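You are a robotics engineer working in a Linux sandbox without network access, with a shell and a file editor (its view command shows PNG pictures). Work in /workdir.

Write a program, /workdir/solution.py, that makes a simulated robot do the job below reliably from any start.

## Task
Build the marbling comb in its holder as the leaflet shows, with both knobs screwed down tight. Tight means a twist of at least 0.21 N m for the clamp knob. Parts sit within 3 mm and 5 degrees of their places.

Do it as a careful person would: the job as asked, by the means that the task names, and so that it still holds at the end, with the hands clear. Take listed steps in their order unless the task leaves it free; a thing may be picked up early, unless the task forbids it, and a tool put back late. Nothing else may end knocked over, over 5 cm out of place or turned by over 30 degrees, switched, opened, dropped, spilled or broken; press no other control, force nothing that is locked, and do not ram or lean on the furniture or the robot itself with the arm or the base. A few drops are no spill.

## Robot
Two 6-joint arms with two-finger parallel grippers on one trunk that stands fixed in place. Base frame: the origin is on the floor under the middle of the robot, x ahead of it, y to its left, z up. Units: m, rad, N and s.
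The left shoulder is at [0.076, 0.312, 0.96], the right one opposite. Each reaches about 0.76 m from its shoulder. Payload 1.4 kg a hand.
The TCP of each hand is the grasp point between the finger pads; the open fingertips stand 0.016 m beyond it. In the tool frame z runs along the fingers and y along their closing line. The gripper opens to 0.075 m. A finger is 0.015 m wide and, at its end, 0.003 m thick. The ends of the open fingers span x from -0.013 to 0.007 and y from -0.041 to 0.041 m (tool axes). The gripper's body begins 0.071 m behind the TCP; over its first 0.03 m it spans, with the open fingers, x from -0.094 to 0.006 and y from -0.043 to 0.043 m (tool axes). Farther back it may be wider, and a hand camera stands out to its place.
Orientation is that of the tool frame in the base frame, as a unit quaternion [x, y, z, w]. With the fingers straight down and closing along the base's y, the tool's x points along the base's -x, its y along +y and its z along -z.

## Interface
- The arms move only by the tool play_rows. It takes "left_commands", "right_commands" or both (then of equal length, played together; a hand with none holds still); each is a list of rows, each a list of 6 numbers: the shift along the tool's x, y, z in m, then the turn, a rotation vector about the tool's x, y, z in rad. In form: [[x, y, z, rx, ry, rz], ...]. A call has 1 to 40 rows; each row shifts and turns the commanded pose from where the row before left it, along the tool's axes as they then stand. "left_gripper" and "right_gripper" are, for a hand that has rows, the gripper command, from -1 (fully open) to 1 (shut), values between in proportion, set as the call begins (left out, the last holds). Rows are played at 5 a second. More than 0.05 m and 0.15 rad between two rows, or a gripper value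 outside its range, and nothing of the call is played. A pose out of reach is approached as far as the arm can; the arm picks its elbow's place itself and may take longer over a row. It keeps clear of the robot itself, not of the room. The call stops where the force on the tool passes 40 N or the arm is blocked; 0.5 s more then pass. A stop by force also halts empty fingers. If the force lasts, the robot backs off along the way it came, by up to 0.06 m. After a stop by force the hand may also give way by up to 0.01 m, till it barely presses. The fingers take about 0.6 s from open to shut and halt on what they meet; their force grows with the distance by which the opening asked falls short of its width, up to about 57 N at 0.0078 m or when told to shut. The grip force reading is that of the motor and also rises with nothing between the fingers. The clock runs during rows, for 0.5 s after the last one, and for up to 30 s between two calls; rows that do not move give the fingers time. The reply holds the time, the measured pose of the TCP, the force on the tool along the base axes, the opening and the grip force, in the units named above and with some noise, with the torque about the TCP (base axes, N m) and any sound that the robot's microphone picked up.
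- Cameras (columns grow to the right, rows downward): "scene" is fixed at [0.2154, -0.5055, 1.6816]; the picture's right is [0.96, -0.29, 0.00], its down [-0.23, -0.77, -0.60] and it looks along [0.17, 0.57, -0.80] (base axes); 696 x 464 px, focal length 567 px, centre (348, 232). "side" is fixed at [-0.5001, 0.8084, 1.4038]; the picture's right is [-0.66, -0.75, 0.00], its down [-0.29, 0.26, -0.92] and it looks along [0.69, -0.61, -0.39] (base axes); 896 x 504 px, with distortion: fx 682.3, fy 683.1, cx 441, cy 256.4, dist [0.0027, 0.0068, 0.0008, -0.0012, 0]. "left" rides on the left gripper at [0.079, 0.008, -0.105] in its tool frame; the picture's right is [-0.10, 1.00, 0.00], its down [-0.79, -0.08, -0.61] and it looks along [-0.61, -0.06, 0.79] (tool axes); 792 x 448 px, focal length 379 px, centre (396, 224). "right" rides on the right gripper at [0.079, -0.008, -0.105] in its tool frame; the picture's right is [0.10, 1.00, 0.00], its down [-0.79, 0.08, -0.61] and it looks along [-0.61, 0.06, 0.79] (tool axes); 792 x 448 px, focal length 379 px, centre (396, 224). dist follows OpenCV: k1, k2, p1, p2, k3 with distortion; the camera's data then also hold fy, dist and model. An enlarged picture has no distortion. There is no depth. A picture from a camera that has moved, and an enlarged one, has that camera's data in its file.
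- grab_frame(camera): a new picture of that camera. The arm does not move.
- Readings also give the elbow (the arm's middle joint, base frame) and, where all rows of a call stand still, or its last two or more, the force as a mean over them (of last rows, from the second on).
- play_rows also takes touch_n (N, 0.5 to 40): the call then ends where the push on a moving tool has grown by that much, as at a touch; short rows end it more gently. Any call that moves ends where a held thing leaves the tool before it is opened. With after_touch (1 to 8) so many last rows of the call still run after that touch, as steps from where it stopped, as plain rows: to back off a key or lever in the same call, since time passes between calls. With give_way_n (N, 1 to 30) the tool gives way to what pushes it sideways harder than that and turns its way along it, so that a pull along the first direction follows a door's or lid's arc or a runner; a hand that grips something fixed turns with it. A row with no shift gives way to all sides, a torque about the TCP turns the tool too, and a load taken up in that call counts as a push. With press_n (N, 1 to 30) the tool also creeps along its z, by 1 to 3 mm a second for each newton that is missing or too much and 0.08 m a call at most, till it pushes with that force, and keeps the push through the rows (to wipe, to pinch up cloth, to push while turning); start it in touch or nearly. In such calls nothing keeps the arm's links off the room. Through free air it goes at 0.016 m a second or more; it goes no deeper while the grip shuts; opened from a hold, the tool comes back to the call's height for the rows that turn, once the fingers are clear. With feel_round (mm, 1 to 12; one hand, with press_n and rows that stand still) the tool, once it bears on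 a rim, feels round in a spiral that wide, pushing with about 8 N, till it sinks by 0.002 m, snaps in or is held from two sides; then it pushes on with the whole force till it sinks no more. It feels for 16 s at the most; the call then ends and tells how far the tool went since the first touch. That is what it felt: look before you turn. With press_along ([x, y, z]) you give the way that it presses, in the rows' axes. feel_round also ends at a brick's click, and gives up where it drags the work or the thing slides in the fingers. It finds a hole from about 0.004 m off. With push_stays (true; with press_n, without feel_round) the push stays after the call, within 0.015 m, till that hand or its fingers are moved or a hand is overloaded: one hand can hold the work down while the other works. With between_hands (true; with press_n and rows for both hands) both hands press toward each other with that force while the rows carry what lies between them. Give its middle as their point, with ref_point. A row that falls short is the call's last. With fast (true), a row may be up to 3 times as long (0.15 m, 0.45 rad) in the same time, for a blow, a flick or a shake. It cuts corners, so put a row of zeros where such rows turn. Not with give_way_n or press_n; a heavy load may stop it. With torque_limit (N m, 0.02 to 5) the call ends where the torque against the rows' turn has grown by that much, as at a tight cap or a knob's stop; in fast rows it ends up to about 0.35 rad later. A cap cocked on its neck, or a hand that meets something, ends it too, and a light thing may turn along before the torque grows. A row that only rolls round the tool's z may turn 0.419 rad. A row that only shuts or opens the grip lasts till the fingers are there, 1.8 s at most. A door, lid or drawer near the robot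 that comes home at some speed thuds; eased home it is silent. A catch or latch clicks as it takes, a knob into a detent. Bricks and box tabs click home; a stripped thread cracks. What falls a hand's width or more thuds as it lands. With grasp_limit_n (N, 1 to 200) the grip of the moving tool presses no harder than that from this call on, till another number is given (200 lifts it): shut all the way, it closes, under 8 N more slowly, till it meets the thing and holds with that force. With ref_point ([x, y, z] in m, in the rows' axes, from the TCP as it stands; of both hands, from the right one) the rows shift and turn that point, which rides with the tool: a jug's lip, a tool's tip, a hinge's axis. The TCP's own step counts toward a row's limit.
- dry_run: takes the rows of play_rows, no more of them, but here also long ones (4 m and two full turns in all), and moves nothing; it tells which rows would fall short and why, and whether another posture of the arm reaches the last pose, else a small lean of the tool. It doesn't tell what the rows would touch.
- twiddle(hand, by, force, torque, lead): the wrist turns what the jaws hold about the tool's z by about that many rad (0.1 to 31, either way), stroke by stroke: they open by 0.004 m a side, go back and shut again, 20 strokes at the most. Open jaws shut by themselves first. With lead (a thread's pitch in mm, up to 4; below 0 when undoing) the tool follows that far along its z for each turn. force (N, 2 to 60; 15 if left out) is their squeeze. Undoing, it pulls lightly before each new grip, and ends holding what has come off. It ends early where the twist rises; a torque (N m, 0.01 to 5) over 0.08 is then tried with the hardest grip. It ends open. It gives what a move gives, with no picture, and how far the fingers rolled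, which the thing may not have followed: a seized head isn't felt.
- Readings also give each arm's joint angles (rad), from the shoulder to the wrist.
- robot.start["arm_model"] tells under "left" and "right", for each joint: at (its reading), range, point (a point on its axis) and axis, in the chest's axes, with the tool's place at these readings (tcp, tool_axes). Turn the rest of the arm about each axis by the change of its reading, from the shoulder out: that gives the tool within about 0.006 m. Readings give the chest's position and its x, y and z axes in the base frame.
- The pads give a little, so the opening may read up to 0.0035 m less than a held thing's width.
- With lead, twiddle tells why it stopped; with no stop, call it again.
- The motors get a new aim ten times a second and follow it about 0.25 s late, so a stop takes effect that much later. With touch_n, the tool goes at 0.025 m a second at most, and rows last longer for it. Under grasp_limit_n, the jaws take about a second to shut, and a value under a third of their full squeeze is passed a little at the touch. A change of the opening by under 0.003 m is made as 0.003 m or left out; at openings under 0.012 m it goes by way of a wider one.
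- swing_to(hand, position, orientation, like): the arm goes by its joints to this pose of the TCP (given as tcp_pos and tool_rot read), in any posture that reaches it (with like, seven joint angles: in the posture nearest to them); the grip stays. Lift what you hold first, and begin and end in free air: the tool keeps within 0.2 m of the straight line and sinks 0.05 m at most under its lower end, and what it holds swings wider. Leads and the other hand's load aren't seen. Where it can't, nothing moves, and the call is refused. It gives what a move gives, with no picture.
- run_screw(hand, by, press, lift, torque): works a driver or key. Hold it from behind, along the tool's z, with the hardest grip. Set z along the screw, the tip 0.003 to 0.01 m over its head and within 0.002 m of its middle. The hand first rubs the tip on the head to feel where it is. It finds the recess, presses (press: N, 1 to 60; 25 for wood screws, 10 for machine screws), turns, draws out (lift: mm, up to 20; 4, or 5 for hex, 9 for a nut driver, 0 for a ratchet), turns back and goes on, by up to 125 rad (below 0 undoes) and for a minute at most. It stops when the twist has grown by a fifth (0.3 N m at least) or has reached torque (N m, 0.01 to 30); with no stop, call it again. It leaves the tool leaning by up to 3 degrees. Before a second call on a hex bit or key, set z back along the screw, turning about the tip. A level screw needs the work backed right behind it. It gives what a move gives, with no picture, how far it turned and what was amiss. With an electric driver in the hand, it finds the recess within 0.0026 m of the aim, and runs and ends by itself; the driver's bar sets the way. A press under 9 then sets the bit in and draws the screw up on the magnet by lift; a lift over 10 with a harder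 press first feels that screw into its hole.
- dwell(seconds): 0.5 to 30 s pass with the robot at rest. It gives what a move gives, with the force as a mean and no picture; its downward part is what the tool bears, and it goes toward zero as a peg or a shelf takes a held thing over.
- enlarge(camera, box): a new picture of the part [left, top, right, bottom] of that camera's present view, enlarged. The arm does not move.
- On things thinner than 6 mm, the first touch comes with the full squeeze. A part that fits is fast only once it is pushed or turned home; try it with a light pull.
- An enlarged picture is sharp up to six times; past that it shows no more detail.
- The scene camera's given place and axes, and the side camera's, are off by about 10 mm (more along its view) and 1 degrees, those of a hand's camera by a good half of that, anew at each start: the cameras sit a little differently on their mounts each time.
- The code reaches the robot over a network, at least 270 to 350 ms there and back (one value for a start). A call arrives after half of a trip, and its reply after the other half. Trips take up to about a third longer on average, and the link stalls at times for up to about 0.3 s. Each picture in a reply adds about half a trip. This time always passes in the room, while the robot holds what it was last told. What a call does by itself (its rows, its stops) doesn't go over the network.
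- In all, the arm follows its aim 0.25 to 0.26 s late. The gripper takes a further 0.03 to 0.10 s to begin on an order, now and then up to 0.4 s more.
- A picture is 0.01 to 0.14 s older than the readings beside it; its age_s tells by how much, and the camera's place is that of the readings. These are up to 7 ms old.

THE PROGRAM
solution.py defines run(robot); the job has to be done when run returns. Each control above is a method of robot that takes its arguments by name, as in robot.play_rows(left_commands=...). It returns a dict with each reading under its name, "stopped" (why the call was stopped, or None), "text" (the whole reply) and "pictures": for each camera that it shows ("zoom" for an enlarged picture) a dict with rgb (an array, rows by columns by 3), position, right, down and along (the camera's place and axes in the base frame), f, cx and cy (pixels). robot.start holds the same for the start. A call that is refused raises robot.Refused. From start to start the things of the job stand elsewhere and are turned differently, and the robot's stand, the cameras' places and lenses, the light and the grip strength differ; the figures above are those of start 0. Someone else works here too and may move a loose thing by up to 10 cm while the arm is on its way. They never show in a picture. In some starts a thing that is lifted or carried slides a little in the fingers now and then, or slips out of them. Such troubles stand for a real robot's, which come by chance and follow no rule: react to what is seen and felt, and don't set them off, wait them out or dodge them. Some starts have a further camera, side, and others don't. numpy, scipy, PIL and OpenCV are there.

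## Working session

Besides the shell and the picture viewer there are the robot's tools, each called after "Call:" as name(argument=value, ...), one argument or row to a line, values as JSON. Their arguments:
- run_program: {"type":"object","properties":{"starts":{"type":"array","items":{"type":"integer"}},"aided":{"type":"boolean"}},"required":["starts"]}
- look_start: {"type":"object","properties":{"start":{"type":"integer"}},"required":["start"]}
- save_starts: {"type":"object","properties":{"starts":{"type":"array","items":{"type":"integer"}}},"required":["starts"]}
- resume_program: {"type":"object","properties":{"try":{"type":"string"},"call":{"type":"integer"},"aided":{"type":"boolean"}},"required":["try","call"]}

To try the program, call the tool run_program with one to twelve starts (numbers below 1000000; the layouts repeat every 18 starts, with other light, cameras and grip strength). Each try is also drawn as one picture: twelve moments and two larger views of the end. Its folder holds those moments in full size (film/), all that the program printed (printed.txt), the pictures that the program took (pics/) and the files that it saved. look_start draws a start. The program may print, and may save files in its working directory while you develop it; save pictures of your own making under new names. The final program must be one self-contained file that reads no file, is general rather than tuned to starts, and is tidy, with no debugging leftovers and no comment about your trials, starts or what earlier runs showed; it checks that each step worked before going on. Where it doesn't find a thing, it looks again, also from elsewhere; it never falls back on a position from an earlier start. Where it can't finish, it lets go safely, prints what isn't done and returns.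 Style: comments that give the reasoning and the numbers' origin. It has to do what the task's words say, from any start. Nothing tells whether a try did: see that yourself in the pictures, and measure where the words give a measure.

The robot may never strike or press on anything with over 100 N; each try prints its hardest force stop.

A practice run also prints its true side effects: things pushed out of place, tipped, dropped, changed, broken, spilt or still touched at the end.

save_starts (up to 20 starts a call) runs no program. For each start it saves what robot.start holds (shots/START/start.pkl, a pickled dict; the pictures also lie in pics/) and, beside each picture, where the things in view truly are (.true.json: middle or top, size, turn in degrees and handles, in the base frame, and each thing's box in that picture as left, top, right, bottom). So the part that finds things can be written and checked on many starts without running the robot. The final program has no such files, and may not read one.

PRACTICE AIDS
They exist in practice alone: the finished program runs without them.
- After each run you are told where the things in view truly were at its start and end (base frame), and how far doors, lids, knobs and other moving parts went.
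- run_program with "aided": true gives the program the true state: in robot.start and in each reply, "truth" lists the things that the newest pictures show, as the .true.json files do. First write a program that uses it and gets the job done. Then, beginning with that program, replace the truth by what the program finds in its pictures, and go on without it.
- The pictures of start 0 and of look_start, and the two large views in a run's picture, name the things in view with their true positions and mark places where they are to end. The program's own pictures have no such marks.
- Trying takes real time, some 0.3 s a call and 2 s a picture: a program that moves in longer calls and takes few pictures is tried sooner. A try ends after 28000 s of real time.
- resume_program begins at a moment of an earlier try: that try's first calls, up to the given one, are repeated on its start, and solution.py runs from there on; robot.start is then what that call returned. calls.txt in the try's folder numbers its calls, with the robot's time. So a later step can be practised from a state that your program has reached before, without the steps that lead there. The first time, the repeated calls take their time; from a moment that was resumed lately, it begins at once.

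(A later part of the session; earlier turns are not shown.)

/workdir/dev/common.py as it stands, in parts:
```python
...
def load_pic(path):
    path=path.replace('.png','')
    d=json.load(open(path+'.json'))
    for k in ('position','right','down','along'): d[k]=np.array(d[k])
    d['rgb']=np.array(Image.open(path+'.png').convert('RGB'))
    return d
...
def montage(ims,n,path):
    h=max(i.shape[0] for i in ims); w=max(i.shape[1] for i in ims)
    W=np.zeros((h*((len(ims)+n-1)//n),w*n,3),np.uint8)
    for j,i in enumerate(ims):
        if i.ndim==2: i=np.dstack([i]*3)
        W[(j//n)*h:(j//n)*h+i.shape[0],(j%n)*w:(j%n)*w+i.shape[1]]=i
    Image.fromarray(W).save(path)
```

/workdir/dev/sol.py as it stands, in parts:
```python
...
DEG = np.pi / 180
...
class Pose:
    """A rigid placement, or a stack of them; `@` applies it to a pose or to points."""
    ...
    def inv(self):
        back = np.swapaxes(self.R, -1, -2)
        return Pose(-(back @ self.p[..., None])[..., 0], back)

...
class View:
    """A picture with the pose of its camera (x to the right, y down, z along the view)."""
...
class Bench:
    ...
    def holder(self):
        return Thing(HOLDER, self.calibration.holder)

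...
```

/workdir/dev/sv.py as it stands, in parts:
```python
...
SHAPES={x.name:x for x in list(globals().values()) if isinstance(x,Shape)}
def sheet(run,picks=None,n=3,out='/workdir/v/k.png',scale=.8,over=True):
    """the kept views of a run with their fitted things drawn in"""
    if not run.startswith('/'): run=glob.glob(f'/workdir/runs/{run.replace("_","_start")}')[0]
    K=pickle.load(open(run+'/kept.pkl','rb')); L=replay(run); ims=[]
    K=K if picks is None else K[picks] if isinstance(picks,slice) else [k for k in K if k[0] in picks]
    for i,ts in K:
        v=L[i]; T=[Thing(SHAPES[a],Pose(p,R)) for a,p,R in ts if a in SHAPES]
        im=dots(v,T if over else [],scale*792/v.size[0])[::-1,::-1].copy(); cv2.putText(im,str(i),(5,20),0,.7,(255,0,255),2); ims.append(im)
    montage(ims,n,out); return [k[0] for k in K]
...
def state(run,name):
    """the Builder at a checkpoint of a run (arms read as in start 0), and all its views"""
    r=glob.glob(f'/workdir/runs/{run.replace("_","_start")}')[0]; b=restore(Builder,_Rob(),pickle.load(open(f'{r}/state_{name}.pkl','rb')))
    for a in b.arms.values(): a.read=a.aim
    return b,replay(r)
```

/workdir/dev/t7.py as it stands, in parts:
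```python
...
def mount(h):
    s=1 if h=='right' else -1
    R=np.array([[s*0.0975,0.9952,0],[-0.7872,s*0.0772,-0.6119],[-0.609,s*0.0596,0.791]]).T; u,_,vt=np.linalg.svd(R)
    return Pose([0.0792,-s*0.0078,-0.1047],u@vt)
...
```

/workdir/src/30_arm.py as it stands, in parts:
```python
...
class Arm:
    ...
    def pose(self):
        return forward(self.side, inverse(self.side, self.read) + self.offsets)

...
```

```bash
cd /workdir; awk '/^STEP 13 /,0' runs/020_start46/log.txt | grep -vE "^(look|settle|play|viewpoint|candidate (th|pin)|strip)" | awk '/^view/{v=$2;next}{print v": "$0}' | cut -c1-170 | tr -s ' '
```

```text
: STEP 13 guide peg 1491.5 421
205: inspect guide peg 0.96 271 0.23 [ 2.3 1.9 -1.3 -0.1 0.1 0.9] at [ -79.2 -209.6 7.3]
205: TROUBLE a guide peg is not where it was persist:2207/insert:1912/fetch_for:1845/fetch:1803/inspect:1580
206: inspect guide peg 0.18 50 0.0 [ 1.8 -2.1 22.4 -2.1 1.1 -0. ] at [ 1.9 -155.1 98.9]
216: candidate strip 0.77 0.76 1468 [-99. 37. -56.] -1
216: candidate strip 0.62 0.64 1538 [-208. -3. -52.] 9
216: candidate guide peg 0.42 0.75 1139 [ -80. -212. -65.] -1
216: candidate guide peg 0.31 0.64 963 [-142. 385. -63.] 57
216: candidate knob 0.78 0.42 502 [ 81. -304. -60.] 22
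216: candidate knob 0.73 0.69 666 [-27. 402. -60.] 24
217: inspect guide peg 0.97 263 0.23 [ 0.1 -0.5 0.7 -0. -0.5 0.3] at [ -79.4 -212. 6.4]
217: TROUBLE a guide peg is not where it was persist:2207/insert:1912/fetch_for:1845/fetch:1803/inspect:1580
218: inspect guide peg 0.24 58 0.01 [ 1.2 2.4 7.7 0.1 -0. -0. ] at [ 1.2 -150.5 84.2]
228: candidate strip 0.69 0.65 1071 [-101. 35. -56.] 179
228: candidate strip 0.61 0.45 1128 [-212. -2. -51.] 11
228: candidate guide peg 0.37 0.72 1406 [ -80. -211. -65.] 0
228: candidate guide peg 0.36 0.74 1314 [-141. 384. -64.] 56
228: candidate knob 0.8 0.54 613 [ 81. -304. -59.] 14
228: candidate knob 0.74 0.58 847 [-26. 401. -62.] 26
229: inspect guide peg 0.96 248 0.32 [ 2. -0.6 -1. 1. -0.4 -1.9] at [-139. 383.6 6.1]
230: inspect clamp bar 0.85 350 0.89 [ 2.1 0.8 -2.1 -1.8 0.4 -1.2] at [-208.6 -2.2 20.2]
230: PLAN clamp bar right 0.18 [ -0. -40. 19.3] [-127. -127. 0.] None
230: took clamp bar 18.0 17.6
230: STROKE right 0.04 [-121. 396. 7.] [-52. -52. 0.] 42 0.035
230: raked [2.1 6.2 1.2]
231: inspect guide peg 0.93 240 0.3 [-14.7 -10.1 1.3 1.8 -1.4 -13.1] at [-174.5 351.3 7.4]
232: inspect guide peg 0.94 291 0.47 [-7.8 -7.5 -0.5 -1.2 1.4 -0.1] at [-182.1 343.6 6.9]
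232: TROUBLE a guide peg is out of reach persist:2207/insert:1912/fetch_for:1845/fetch:1812
233: inspect guide peg 0.27 67 0.01 [-0.5 -1.4 7.5 2.4 -1.6 -0. ] at [ -0.5 -154.4 84. ]
243: candidate strip 0.77 0.75 1123 [-98. 36. -58.] 179
243: candidate strip 0.56 0.46 1049 [-235. -11. -55.] 178
243: candidate guide peg 0.36 0.69 1266 [-184. 343. -64.] 42
243: candidate guide peg 0.25 0.72 1061 [ -79. -212. -65.] -2
243: candidate knob 0.78 0.52 715 [-27. 402. -61.] -7
243: candidate knob 0.71 0.78 577 [ 87. -304. -62.] 21
244: inspect guide peg 0.96 251 0.66 [-0.6 0.9 0.9 2.2 -2.5 -0. ] at [-184.3 343.7 8. ]
245: inspect clamp bar 0.9 358 0.74 [ 3.7 -3.7 -2.9 0.5 -0.6 0.2] at [-230.4 -15.1 11.3]
245: PLAN clamp bar right 0.05 [ 0. 40.4052 20.4294] [ 116. -116. -21.] None
245: STOP clock: 1847.9
245: left_tcp_pos: [0.2709, 0.4333, 0.9799]
245: left_tool_rot: [0.044, 0.995, -0.004, 0.09]
245: left_ft_force: [-1.2, -0.3, 0.6]
245: left_torque: [-0.02, -0.03, 0.02]
245: left_opening: 0.0
245: left_grip_force: 0.0
245: left_joint angles: [-0.532, -0.086, 0.0, 1.888, 1.192, 1.468, -0.611]
245: left_elbow: [0.0581, 0.2992, 1.2229]
245: right_tcp_pos: [0.4403, -0.0367, 0.8003]
245: right_tool_rot: [0.697, -0.693, -0.118, -0.142]
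245: right_ft_force: [1.1, 1.2, 3.1]
245: right_torque: [-0.04, -0.01, 0.02]
245: right_opening: 0.028
245: right_grip_force: 0.1
245: right_joint angles: [0.578, 0.759, 0.0, 1.496, 0.649, 1.281, -0.965]
245: right_elbow: [0.2291, 
245: TROUBLE something is in the way of the right hand persist:2207/insert:1912/fetch_for:1845/fetch:1809/rake:1777/fetch:1814/take:1601/descend:1589
246: inspect guide peg 0.3 75 0.0 [-1.1 -2.2 17.6 2.4 2.8 0. ] at [ -1.1 -155.2 94.1]
256: candidate strip 0.71 0.67 1615 [-99. 37. -58.] 178
256: candidate strip 0.62 0.6 1715 [-231. -15. -59.] 179
256: candidate guide peg 0.26 0.71 1097 [ -79. -212. -65.] 0
256: candidate guide peg 0.19 0.55 971 [-182. 342. -65.] 44
256: candidate knob 0.71 0.52 763 [-26. 401. -61.] -2
256: candidate knob 0.71 0.62 346 [ 88. -305. -60.] -1
257: inspect guide peg 0.91 212 0.56 [-1.8 0.4 1.6 2.4 -2.2 -3.1] at [-184. 342.1 7.7]
258: inspect clamp bar 0.92 357 0.74 [-0. 0.6 2. -0. -0.2 -0.4] at [-230.5 -14.4 11.3]
258: PLAN clamp bar right 0.05 [ 0. 40.4052 20.4294] [ 116. -116. -21.] None
258: took clamp bar 18.0 17.6
258: STROKE right 0.01 [-182. 368. 7.] [ -5. -31. 0.] 78 0.035
258: raked [1.5 0.7 1.9]
259: inspect guide peg 0.26 85 0.35 [ 12.6 -2.5 -0.3 -3.5 -1.4 155.3] at [-172.3 332.3 7.3]
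259: TROUBLE a guide peg is not where it was persist:2207/insert:1912/fetch_for:1845/fetch:1809/rake:1791/inspect:1580
260: inspect guide peg 0.16 41 0.0 [ 0.5 -0.9 14.4 0.2 0.1 -0. ] at [ 0.5 -153.9 90.9]
270: candidate strip 0.69 0.56 1053 [-100. 37. -55.] 177
270: candidate strip 0.57 0.39 759 [-175. -16. -49.] 0
270: candidate guide peg 0.22 0.66 911 [ -79. -212. -63.] -1
270: candidate guide peg 0.16 0.61 872 [-172. 322. -61.] 16
270: candidate knob 0.74 0.53 490 [-26. 400. -62.] 21
270: candidate knob 0.72 0.8 678 [ 86. -305. -60.] -2
271: inspect guide peg 0.92 260 0.44 [ 1.3 1. -3. -0.3 -1. 4.1] at [-171. 322.6 6.6]
272: inspect clamp bar 0.79 302 0.9 [ 2.8 -1.8 -2.7 -0.2 -20.3 0.9] at [-98. 36.9 16.1]
272: PLAN clamp bar right 0.04 [ -0. -45.2384 19.5772] [ 104. -104. -38.] [ 0.499 -0.1335 0.7814]
272: took clamp bar 18.0 0.0
272: TROUBLE the right fingers missed a clamp bar persist:2207/insert:1912/fetch_for:1845/fetch:1809/rake:1777/fetch:1814/take:1602/grasp:1596
272: GIVEN UP 13
282: candidate strip 0.66 0.63 1623 [-100. 38. -57.] 179
282: candidate strip 0.64 0.62 1480 [-172. -15. -49.] 179
282: candidate guide peg 0.34 0.6 641 [-172. 323. -64.] 20
282: candidate guide peg 0.23 0.63 1182 [ -80. -212. -63.] -1
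282: candidate knob 0.7 0.57 537 [ 87. -304. -60.] 4
282: candidate knob 0.66 0.41 378 [-29. 401. -61.] 27
282: STEP 14 guide peg 2133.8 614
283: inspect guide peg 0.94 216 0.48 [-0.6 -1.2 0.1 -0.1 0.1 0.4] at [-172.6 321.6 7.2]
283: PLAN guide peg left 0.73 [-9.9144 -0. 1.3053] [ -0. -98. -0.] [0.5179 0.2976 0.7553]
283: took guide peg 16.0 15.1
284: inspect guide peg 0.66 164 0.49 [-0.7 -1.9 -2.5 -3.3 0.1 -0.5] at [-163.6 373.1 5. ]
284: PLAN guide peg left 0.55 [-11.9215 -0. 3.7588] [ -0. -107. -0.] None
284: took guide peg 16.0 14.6
285: in hand 0.96 178 [ 0.3 -3.4 0. ] tip [-0.1 0.2 -1.4]
285: bar 0.9 217 [ 1.6 -1.4 0.1] [-0.1 -0.2 0.3]
286: in hand 0.88 163 [ 0. -0. 0.] tip [ 0.4 -0. 0.1]
286: bar 0.89 232 [-0.5 -1. 0.3] [ 0. 0. -0.1]
286: off [0.5 0.8 2.6]
287: in hand 0.9 167 [0. 0. 0.] tip [0. 0. 0.]
287: bar 0.91 243 [0.6 1.2 0.5] [-0.1 -0. 0. ]
287: off [-1.3 -0.8 1.3]
288: in hand 0.92 171 [-0. -0.1 -0. ] tip [-0. -0. -0.]
288: bar 0.92 251 [0.9 1.7 0.1] [ 0. -0. 0.2]
288: off [-1.3 -1.4 1.6]
288: in [-0.2 0.1 -4.5]
289: in hand 0.91 120 [-0. -0. 0.] tip [-0.3 0. -0.1]
289: bar 0.87 216 [-0.7 -0.6 -0.6] [0. 0. 0.]
289: seen [ 0.3 0.3 -8. ]
289: down [ -0.3 -0.3 -21.4]
290: seated guide peg 0.62 102 [1.4 1.2 5.4 0.1 0.4 0. ]
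290: TROUBLE a guide peg does not seem to sit in its place persist:2207/insert:1954/confirm:1901
291: inspect guide peg 0.85 166 0.28 [ 1.9 0.9 -0.3 -0.6 0.1 0. ] at [ 1.8 153.9 76.2]
291: CHECKPOINT done14 925
291: STEP 15 cork strip 2243.5 636
292: inspect knob 0.05 12 0.02 [-0.2 -0. -0.4 0.2 -0.1 23.3] at [ 87.1 -304. 10.8]
292: TROUBLE a knob is not where it was persist:2207/bring_knobs_near:2041/fetch:1805/inspect:1580
302: candidate strip 0.72 0.6 1049 [-103. 35. -55.] 179
302: candidate strip 0.68 0.6 1106 [-173. -16. -49.] 178
302: candidate guide peg 0.35 0.73 1206 [ -79. -212. -65.] 1
302: candidate knob 0.76 0.59 412 [ 75. -227. -61.] 18
302: candidate knob 0.65 0.54 682 [-27. 400. -61.] 26
303: inspect knob 0.96 242 0.82 [ 1.8 0.6 1.5 0.8 0.3 28.5] at [ 77. -226.2 11.7]
304: inspect clamp bar 0.91 328 0.58 [ 1. -0.2 2. 0.1 0.1 -0.4] at [-172.4 -16.6 23.8]
304: PLAN clamp bar right 0.51 [ -0. -59.7024 19.5885] [122. 122. 11.] None
304: took clamp bar 18.0 17.6
304: STROKE right 0.089 [ 103. -225. 12.] [-93. -7. 0.] -3 0.035
304: raked [-0.4 -1.5 -1.1]
305: inspect knob 0.97 223 0.94 [-39.8 2.7 -0.5 -0.6 0.3 86.6] at [ -4.3 -228.2 11.2]
306: inspect knob 0.93 200 0.78 [-1.4 0. 0.1 0.3 0. 0.2] at [ -5.7 -228.2 11.3]
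306: PLAN knob right 0.69 [-4.4995 -0. 5.3623] [ -0. -140. -0.] None
306: took knob 29.6 30.5
307: inspect knob 0.93 229 0.93 [ 3.4 2.8 0.2 -2.3 0.2 4.5] at [-23.8 402.8 10.3]
307: PLAN knob left 0.87 [-6.3093 -0. 9.0107] [ -0. -145. -0.] None
307: took knob 29.6 17.9
307: TROUBLE the left fingers missed a knob persist:2207/bring_knobs_near:2041/fetch:1814/take:1602/grasp:1596
317: candidate strip 0.69 0.59 1282 [-106. 34. -54.] 177
317: candidate strip 0.6 0.5 1162 [-174. -5. -49.] 177
317: candidate guide peg 0.21 0.8 1216 [ -80. -211. -65.] -1
317: candidate knob 0.68 0.77 1156 [ -1. -344. -62.] 9
317: candidate knob 0.66 0.38 727 [-23. 399. -59.] 26
318: inspect knob 0.93 202 0.79 [ 1.7 0.9 1.8 -0.9 -0.6 2. ] at [ 0.4 -343.2 11.1]
318: PLAN knob right 0.99 [-4.9497 -0. 4.9497] [ -0. -135. -0.] None
```

```bash
cd /workdir; grep -n -E "^ *(5[5-9][0-9]|60[0-9]) " runs/020_start46/calls.txt | sed -n '1,3p'; grep -E "130[5-9]\.|131[0-4]\.|1320\." runs/020_start46/calls.txt | cut -c1-400; sed -n 1426,1433p runs/020_start46/log.txt | cut -c1-200; sed -n 1506,1509p runs/020_start46/log.txt | cut -c1-200;  grep -n -B6 "^STOP clock: 1847.9" runs/020_start46/log.txt | cut -c1-200; ls runs/020_start46/pics | head -12; ls runs/020_start46/film
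```

```text
550:550 1277.2 s grab_frame
551:551 1279.8 s play_rows
552:552 1280.3 s grab_frame
564 1306.5 s play_rows
565 1307.0 s grab_frame
566 1309.7 s play_rows
567 1311.1 s play_rows
568 1312.5 s play_rows
569 1314.0 s play_rows
571 1320.5 s play_rows
view 171
play left 1303.6 15 [0.4645 0.4438 0.9033] [-0.  -0.3  0.6] [-0.4 -0.4 -0.3] [-0.9 -0.1  1.2] [-0.02 -0.01  0.02] 0.0 27.1 
look left [ 0.17  0.21 -1.23] [-0.2  -0.25 -0.33]
view 172
play left 1306.5 6 [0.3937 0.235  0.8996] [-0.9  0.4  0.5] [ 0.  -0.1  0.4] [1.2 0.5 0.7] [-0.03  0.01  0.  ] 0.0 26.7 
look left [-0.11  0.16 -0.46] [-0.05 -0.02 -0.05]
view 173
play left 1309.7 7 [0.3563 0.4555 0.9041] [-16.   23.2  -2.9] [ 6.7  3.6 -0.3] [ 6.8 -9.8  1.8] [ 0.08  0.08 -0.05] 0.0 26.6 
right_joint angles:
play left 1315.9 5 [0.3519 0.4517 0.9577] [ 1.7 -5.   3.5] [-2.5 -1.1  0.6] [ 0.1 -1.3 -0.7] [-0.03 -0.02 -0.03] 0.0101 0.1 
viewpoint left 725 1.0
play left 1320.5 17 [0.6219 0.0293 0.8407] [ 9.1 -9.  27. ] [-3.  -1.3  0.8] [-2.59  1.06  0.29] [-0.03 -0.01 -0.02] 0.0 27.7 
2019-look right [ 0.33 -0.06 -0.17] [-0.05 -0.08  0.04]
2020-view 245
2021-inspect clamp bar 0.9 358 0.74 [ 3.7 -3.7 -2.9  0.5 -0.6  0.2] at [-230.4  -15.1   11.3]
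2022-PLAN clamp bar right 0.05 [ 0.     40.4052 20.4294] [ 116. -116.  -21.] None
2023-play right 1846.4 13 [ 0.4376 -0.0484  0.7963] [ 6.3 -2.1 -1.8] [-0.1 -0.2 -0.2] [-0.6  0.3  0.5] [0.02 0.02 0.02] 0.028 0.0 
2024-play right 1847.9 4 [ 0.4375 -0.0484  0.7956] [ 12.9  -4.2 -26.2] [-0.5 -0.7 -0.3] [1.1 1.2 3.1] [-0.04 -0.01  0.02] 0.028 0.1 stopped in row 1 (right hand): the force on the tool changed by as m
2025:STOP clock: 1847.9
000_left.json
000_left.png
000_right.json
000_right.png
000_scene.json
000_scene.png
000_side.json
000_side.png
003_left.json
003_left.png
006_left.json
006_left.png
00_0s.png
01_59s.png
02_162s.png
03_289s.png
04_399s.png
05_611s.png
06_835s.png
07_1206s.png
08_1413s.png
09_1747s.png
10_2042s.png
11_2502s.png
```

```bash
cd /workdir/dev; python - <<'E'
from sv import *
import glob
ims=[]
for L in range(18):
    f=glob.glob(f'/workdir/shots/{L}/pics/*scene.png') or glob.glob(f'/workdir/shots/{L}/*scene.png')
    g=glob.glob(f'/workdir/runs/01[1-3]_start{L+18}/film.png')
    im=np.array(Image.open(sorted(g)[-1]).convert('RGB'))[600:1000,20:620]
    cv2.putText(im,str(L),(5,25),0,.9,(255,0,255),2); ims.append(cv2.resize(im,(450,300),interpolation=cv2.INTER_AREA))
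montage(ims,4,'/workdir/v/k.png')
E
```

```text
(no output)
```

View /workdir/v/k.png

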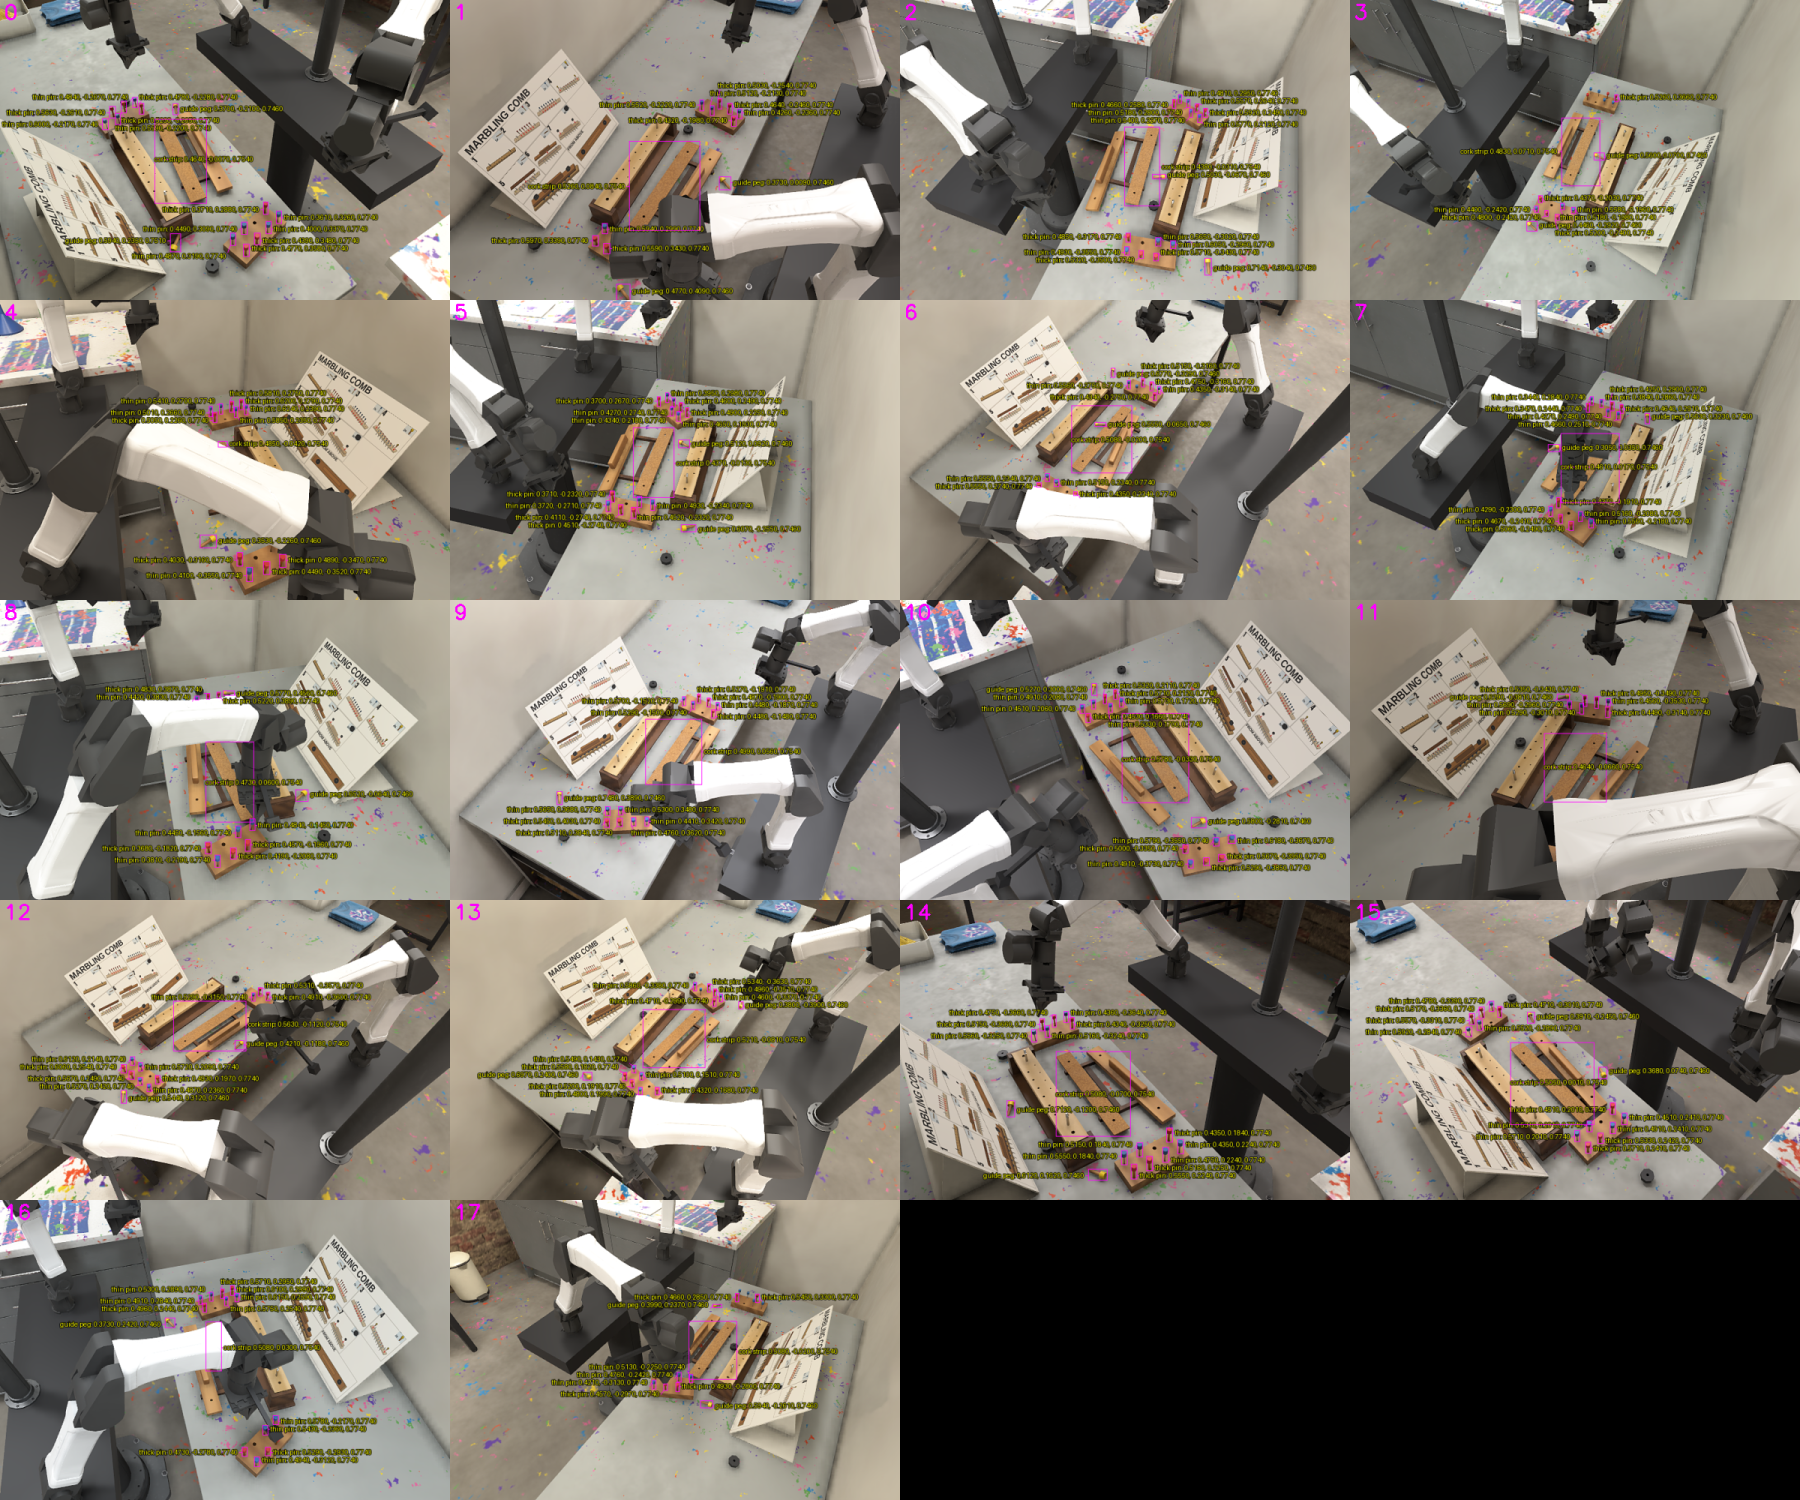

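```bash
cd /workdir/dev; cat > t43.py <<'E'
from sv import *
b,V=state('020_46','done11'); H=b.holder.pose; a=b.arms['left']; print('holder',H.p,H.yaw/DEG,a.offsets/DEG,b.arms['right'].offsets/DEG)
for p,q in (([0.346,0.4564,0.9055],[0.252,0.952,-0.117,0.13]),([0.312,0.4586,0.9097],[0.176,0.93,-0.106,0.304]),([0.4047,0.4931,0.9217],[0.468,0.879,-0.035,-0.083])):
    a.read=Pose(p,Rotation.from_quat(q).as_matrix()); T=a.pose
    print('cam',T@a.mount.p,H.inv@(T@a.mount.p),'wrist',T@np.array([-.044,0,-.166]),'z',T.R[:,2])
ims=[]
for s in ('scene','side'):
    v=View(load_pic(f'/workdir/runs/020_start46/pics/000_{s}.png')); print(s,v.pose.p); im=v.rgb.copy()
    ims.append(im)
montage(ims,2,'/workdir/v/k.png')
E
python t43.py
```

```text
holder [ 0.6735 -0.0804  0.8088] -1.1229388480438027 [-0.78    0.5711 -0.5005 -0.82   -1.0509  4.2484] [-1.1737  0.36    0.2936  1.3877  0.291   0.3712]
cam [0.2894 0.5285 0.9677] [-0.396   0.6012  0.1589] wrist [0.357  0.4823 1.0737] z [ 0.2039 -0.299  -0.9322]
cam [0.2269 0.523  0.9411] [-0.4584  0.5946  0.1323] wrist [0.2626 0.4973 1.0676] z [ 0.5402 -0.3164 -0.7798]
cam [0.4076 0.5541 1.0154] [-0.2784  0.6291  0.2066] wrist [0.4633 0.4495 1.0779] z [-0.1602  0.0058 -0.9871]
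scene [-0.262  -0.7865  2.2621]
side [ 0.1949 -0.8677  1.1937]
```

View /workdir/v/k.png

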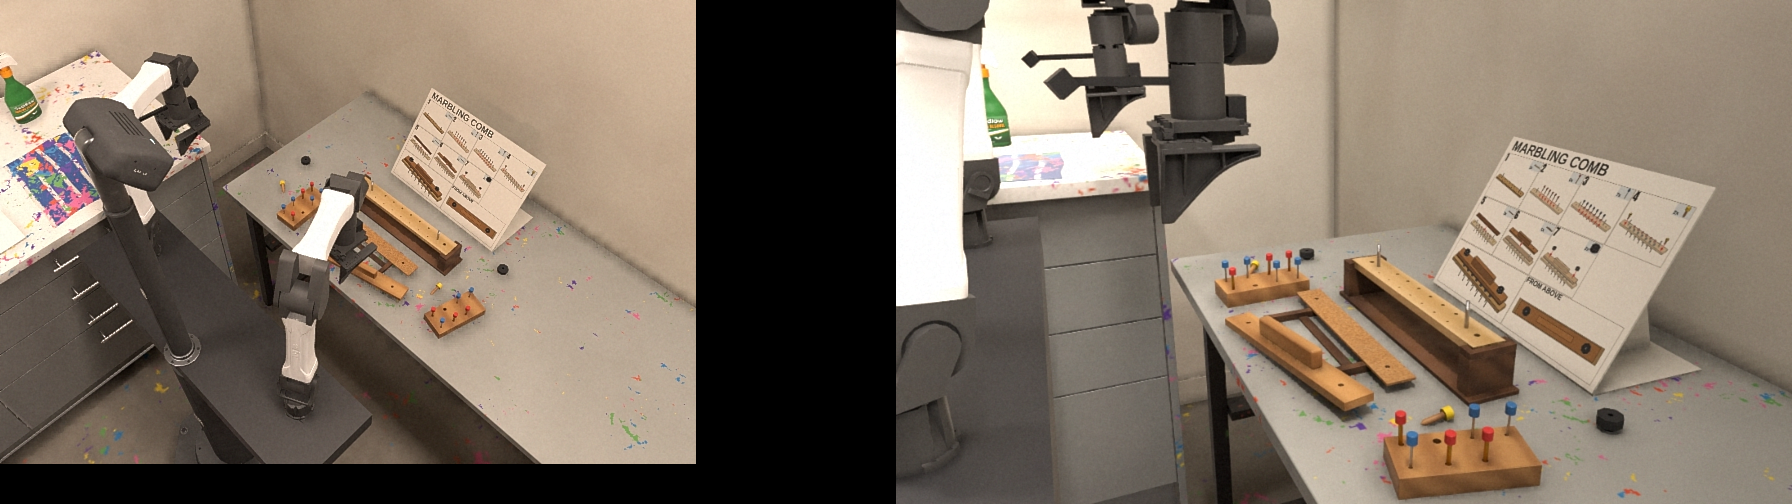

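```bash
cd /workdir/dev; cat > t43.py <<'E'
from sv import *
A=View(load_pic('/workdir/runs/020_start46/pics/000_scene.png')); B=View(load_pic('/workdir/runs/020_start46/pics/000_side.png'))
a=cv2.resize(A.rgb[40:260,0:260],None,fx=3.4,fy=3.4,interpolation=cv2.INTER_CUBIC); c=cv2.resize(B.rgb[100:320,60:320],None,fx=3.4,fy=3.4,interpolation=cv2.INTER_CUBIC)
montage([a,c],2,'/workdir/v/k.png')
E
python t43.py
```

```text
(no output)
```

View /workdir/v/k.png

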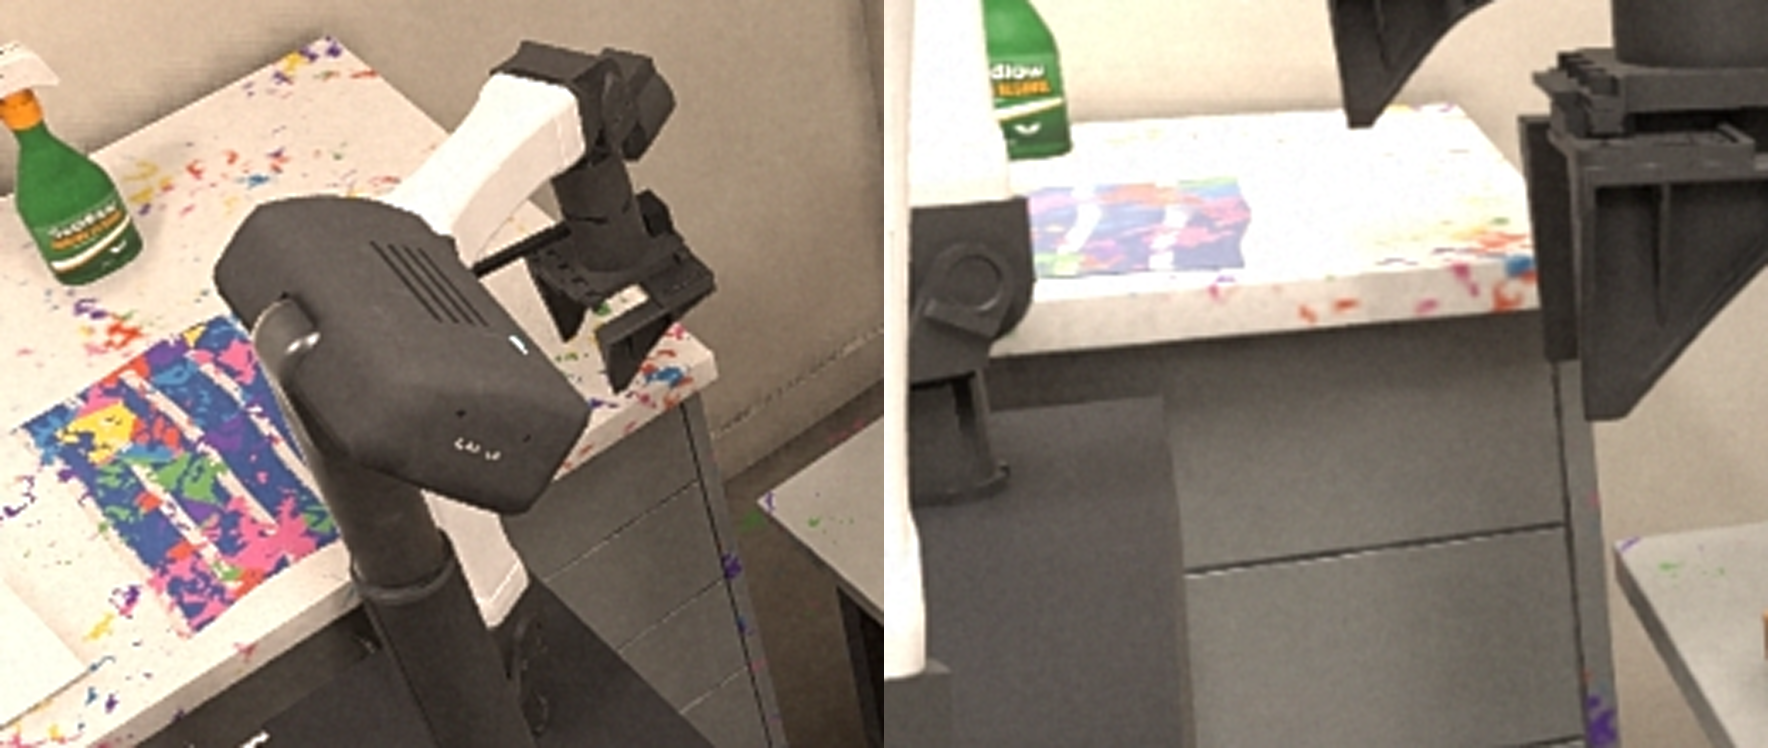

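```bash
cd /workdir; ls; wc -l src/*; free -m; nproc
```

```text
build.py
dev
pics
runs
shots
solution.py
src
start0
v
    42 src/05_dev.py
   299 src/10_geometry.py
   263 src/20_vision.py
   100 src/25_parts.py
   336 src/30_arm.py
   312 src/40_bench.py
   319 src/50_handling.py
   147 src/55_raking.py
   431 src/60_building.py
     9 src/90_run.py
  2258 total
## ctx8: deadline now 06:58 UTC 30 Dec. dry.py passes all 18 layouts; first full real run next
               total        used        free      shared  buff/cache   available
Mem:            3984         316        3527          13         360        3668
Swap:              0           0           0
2
```

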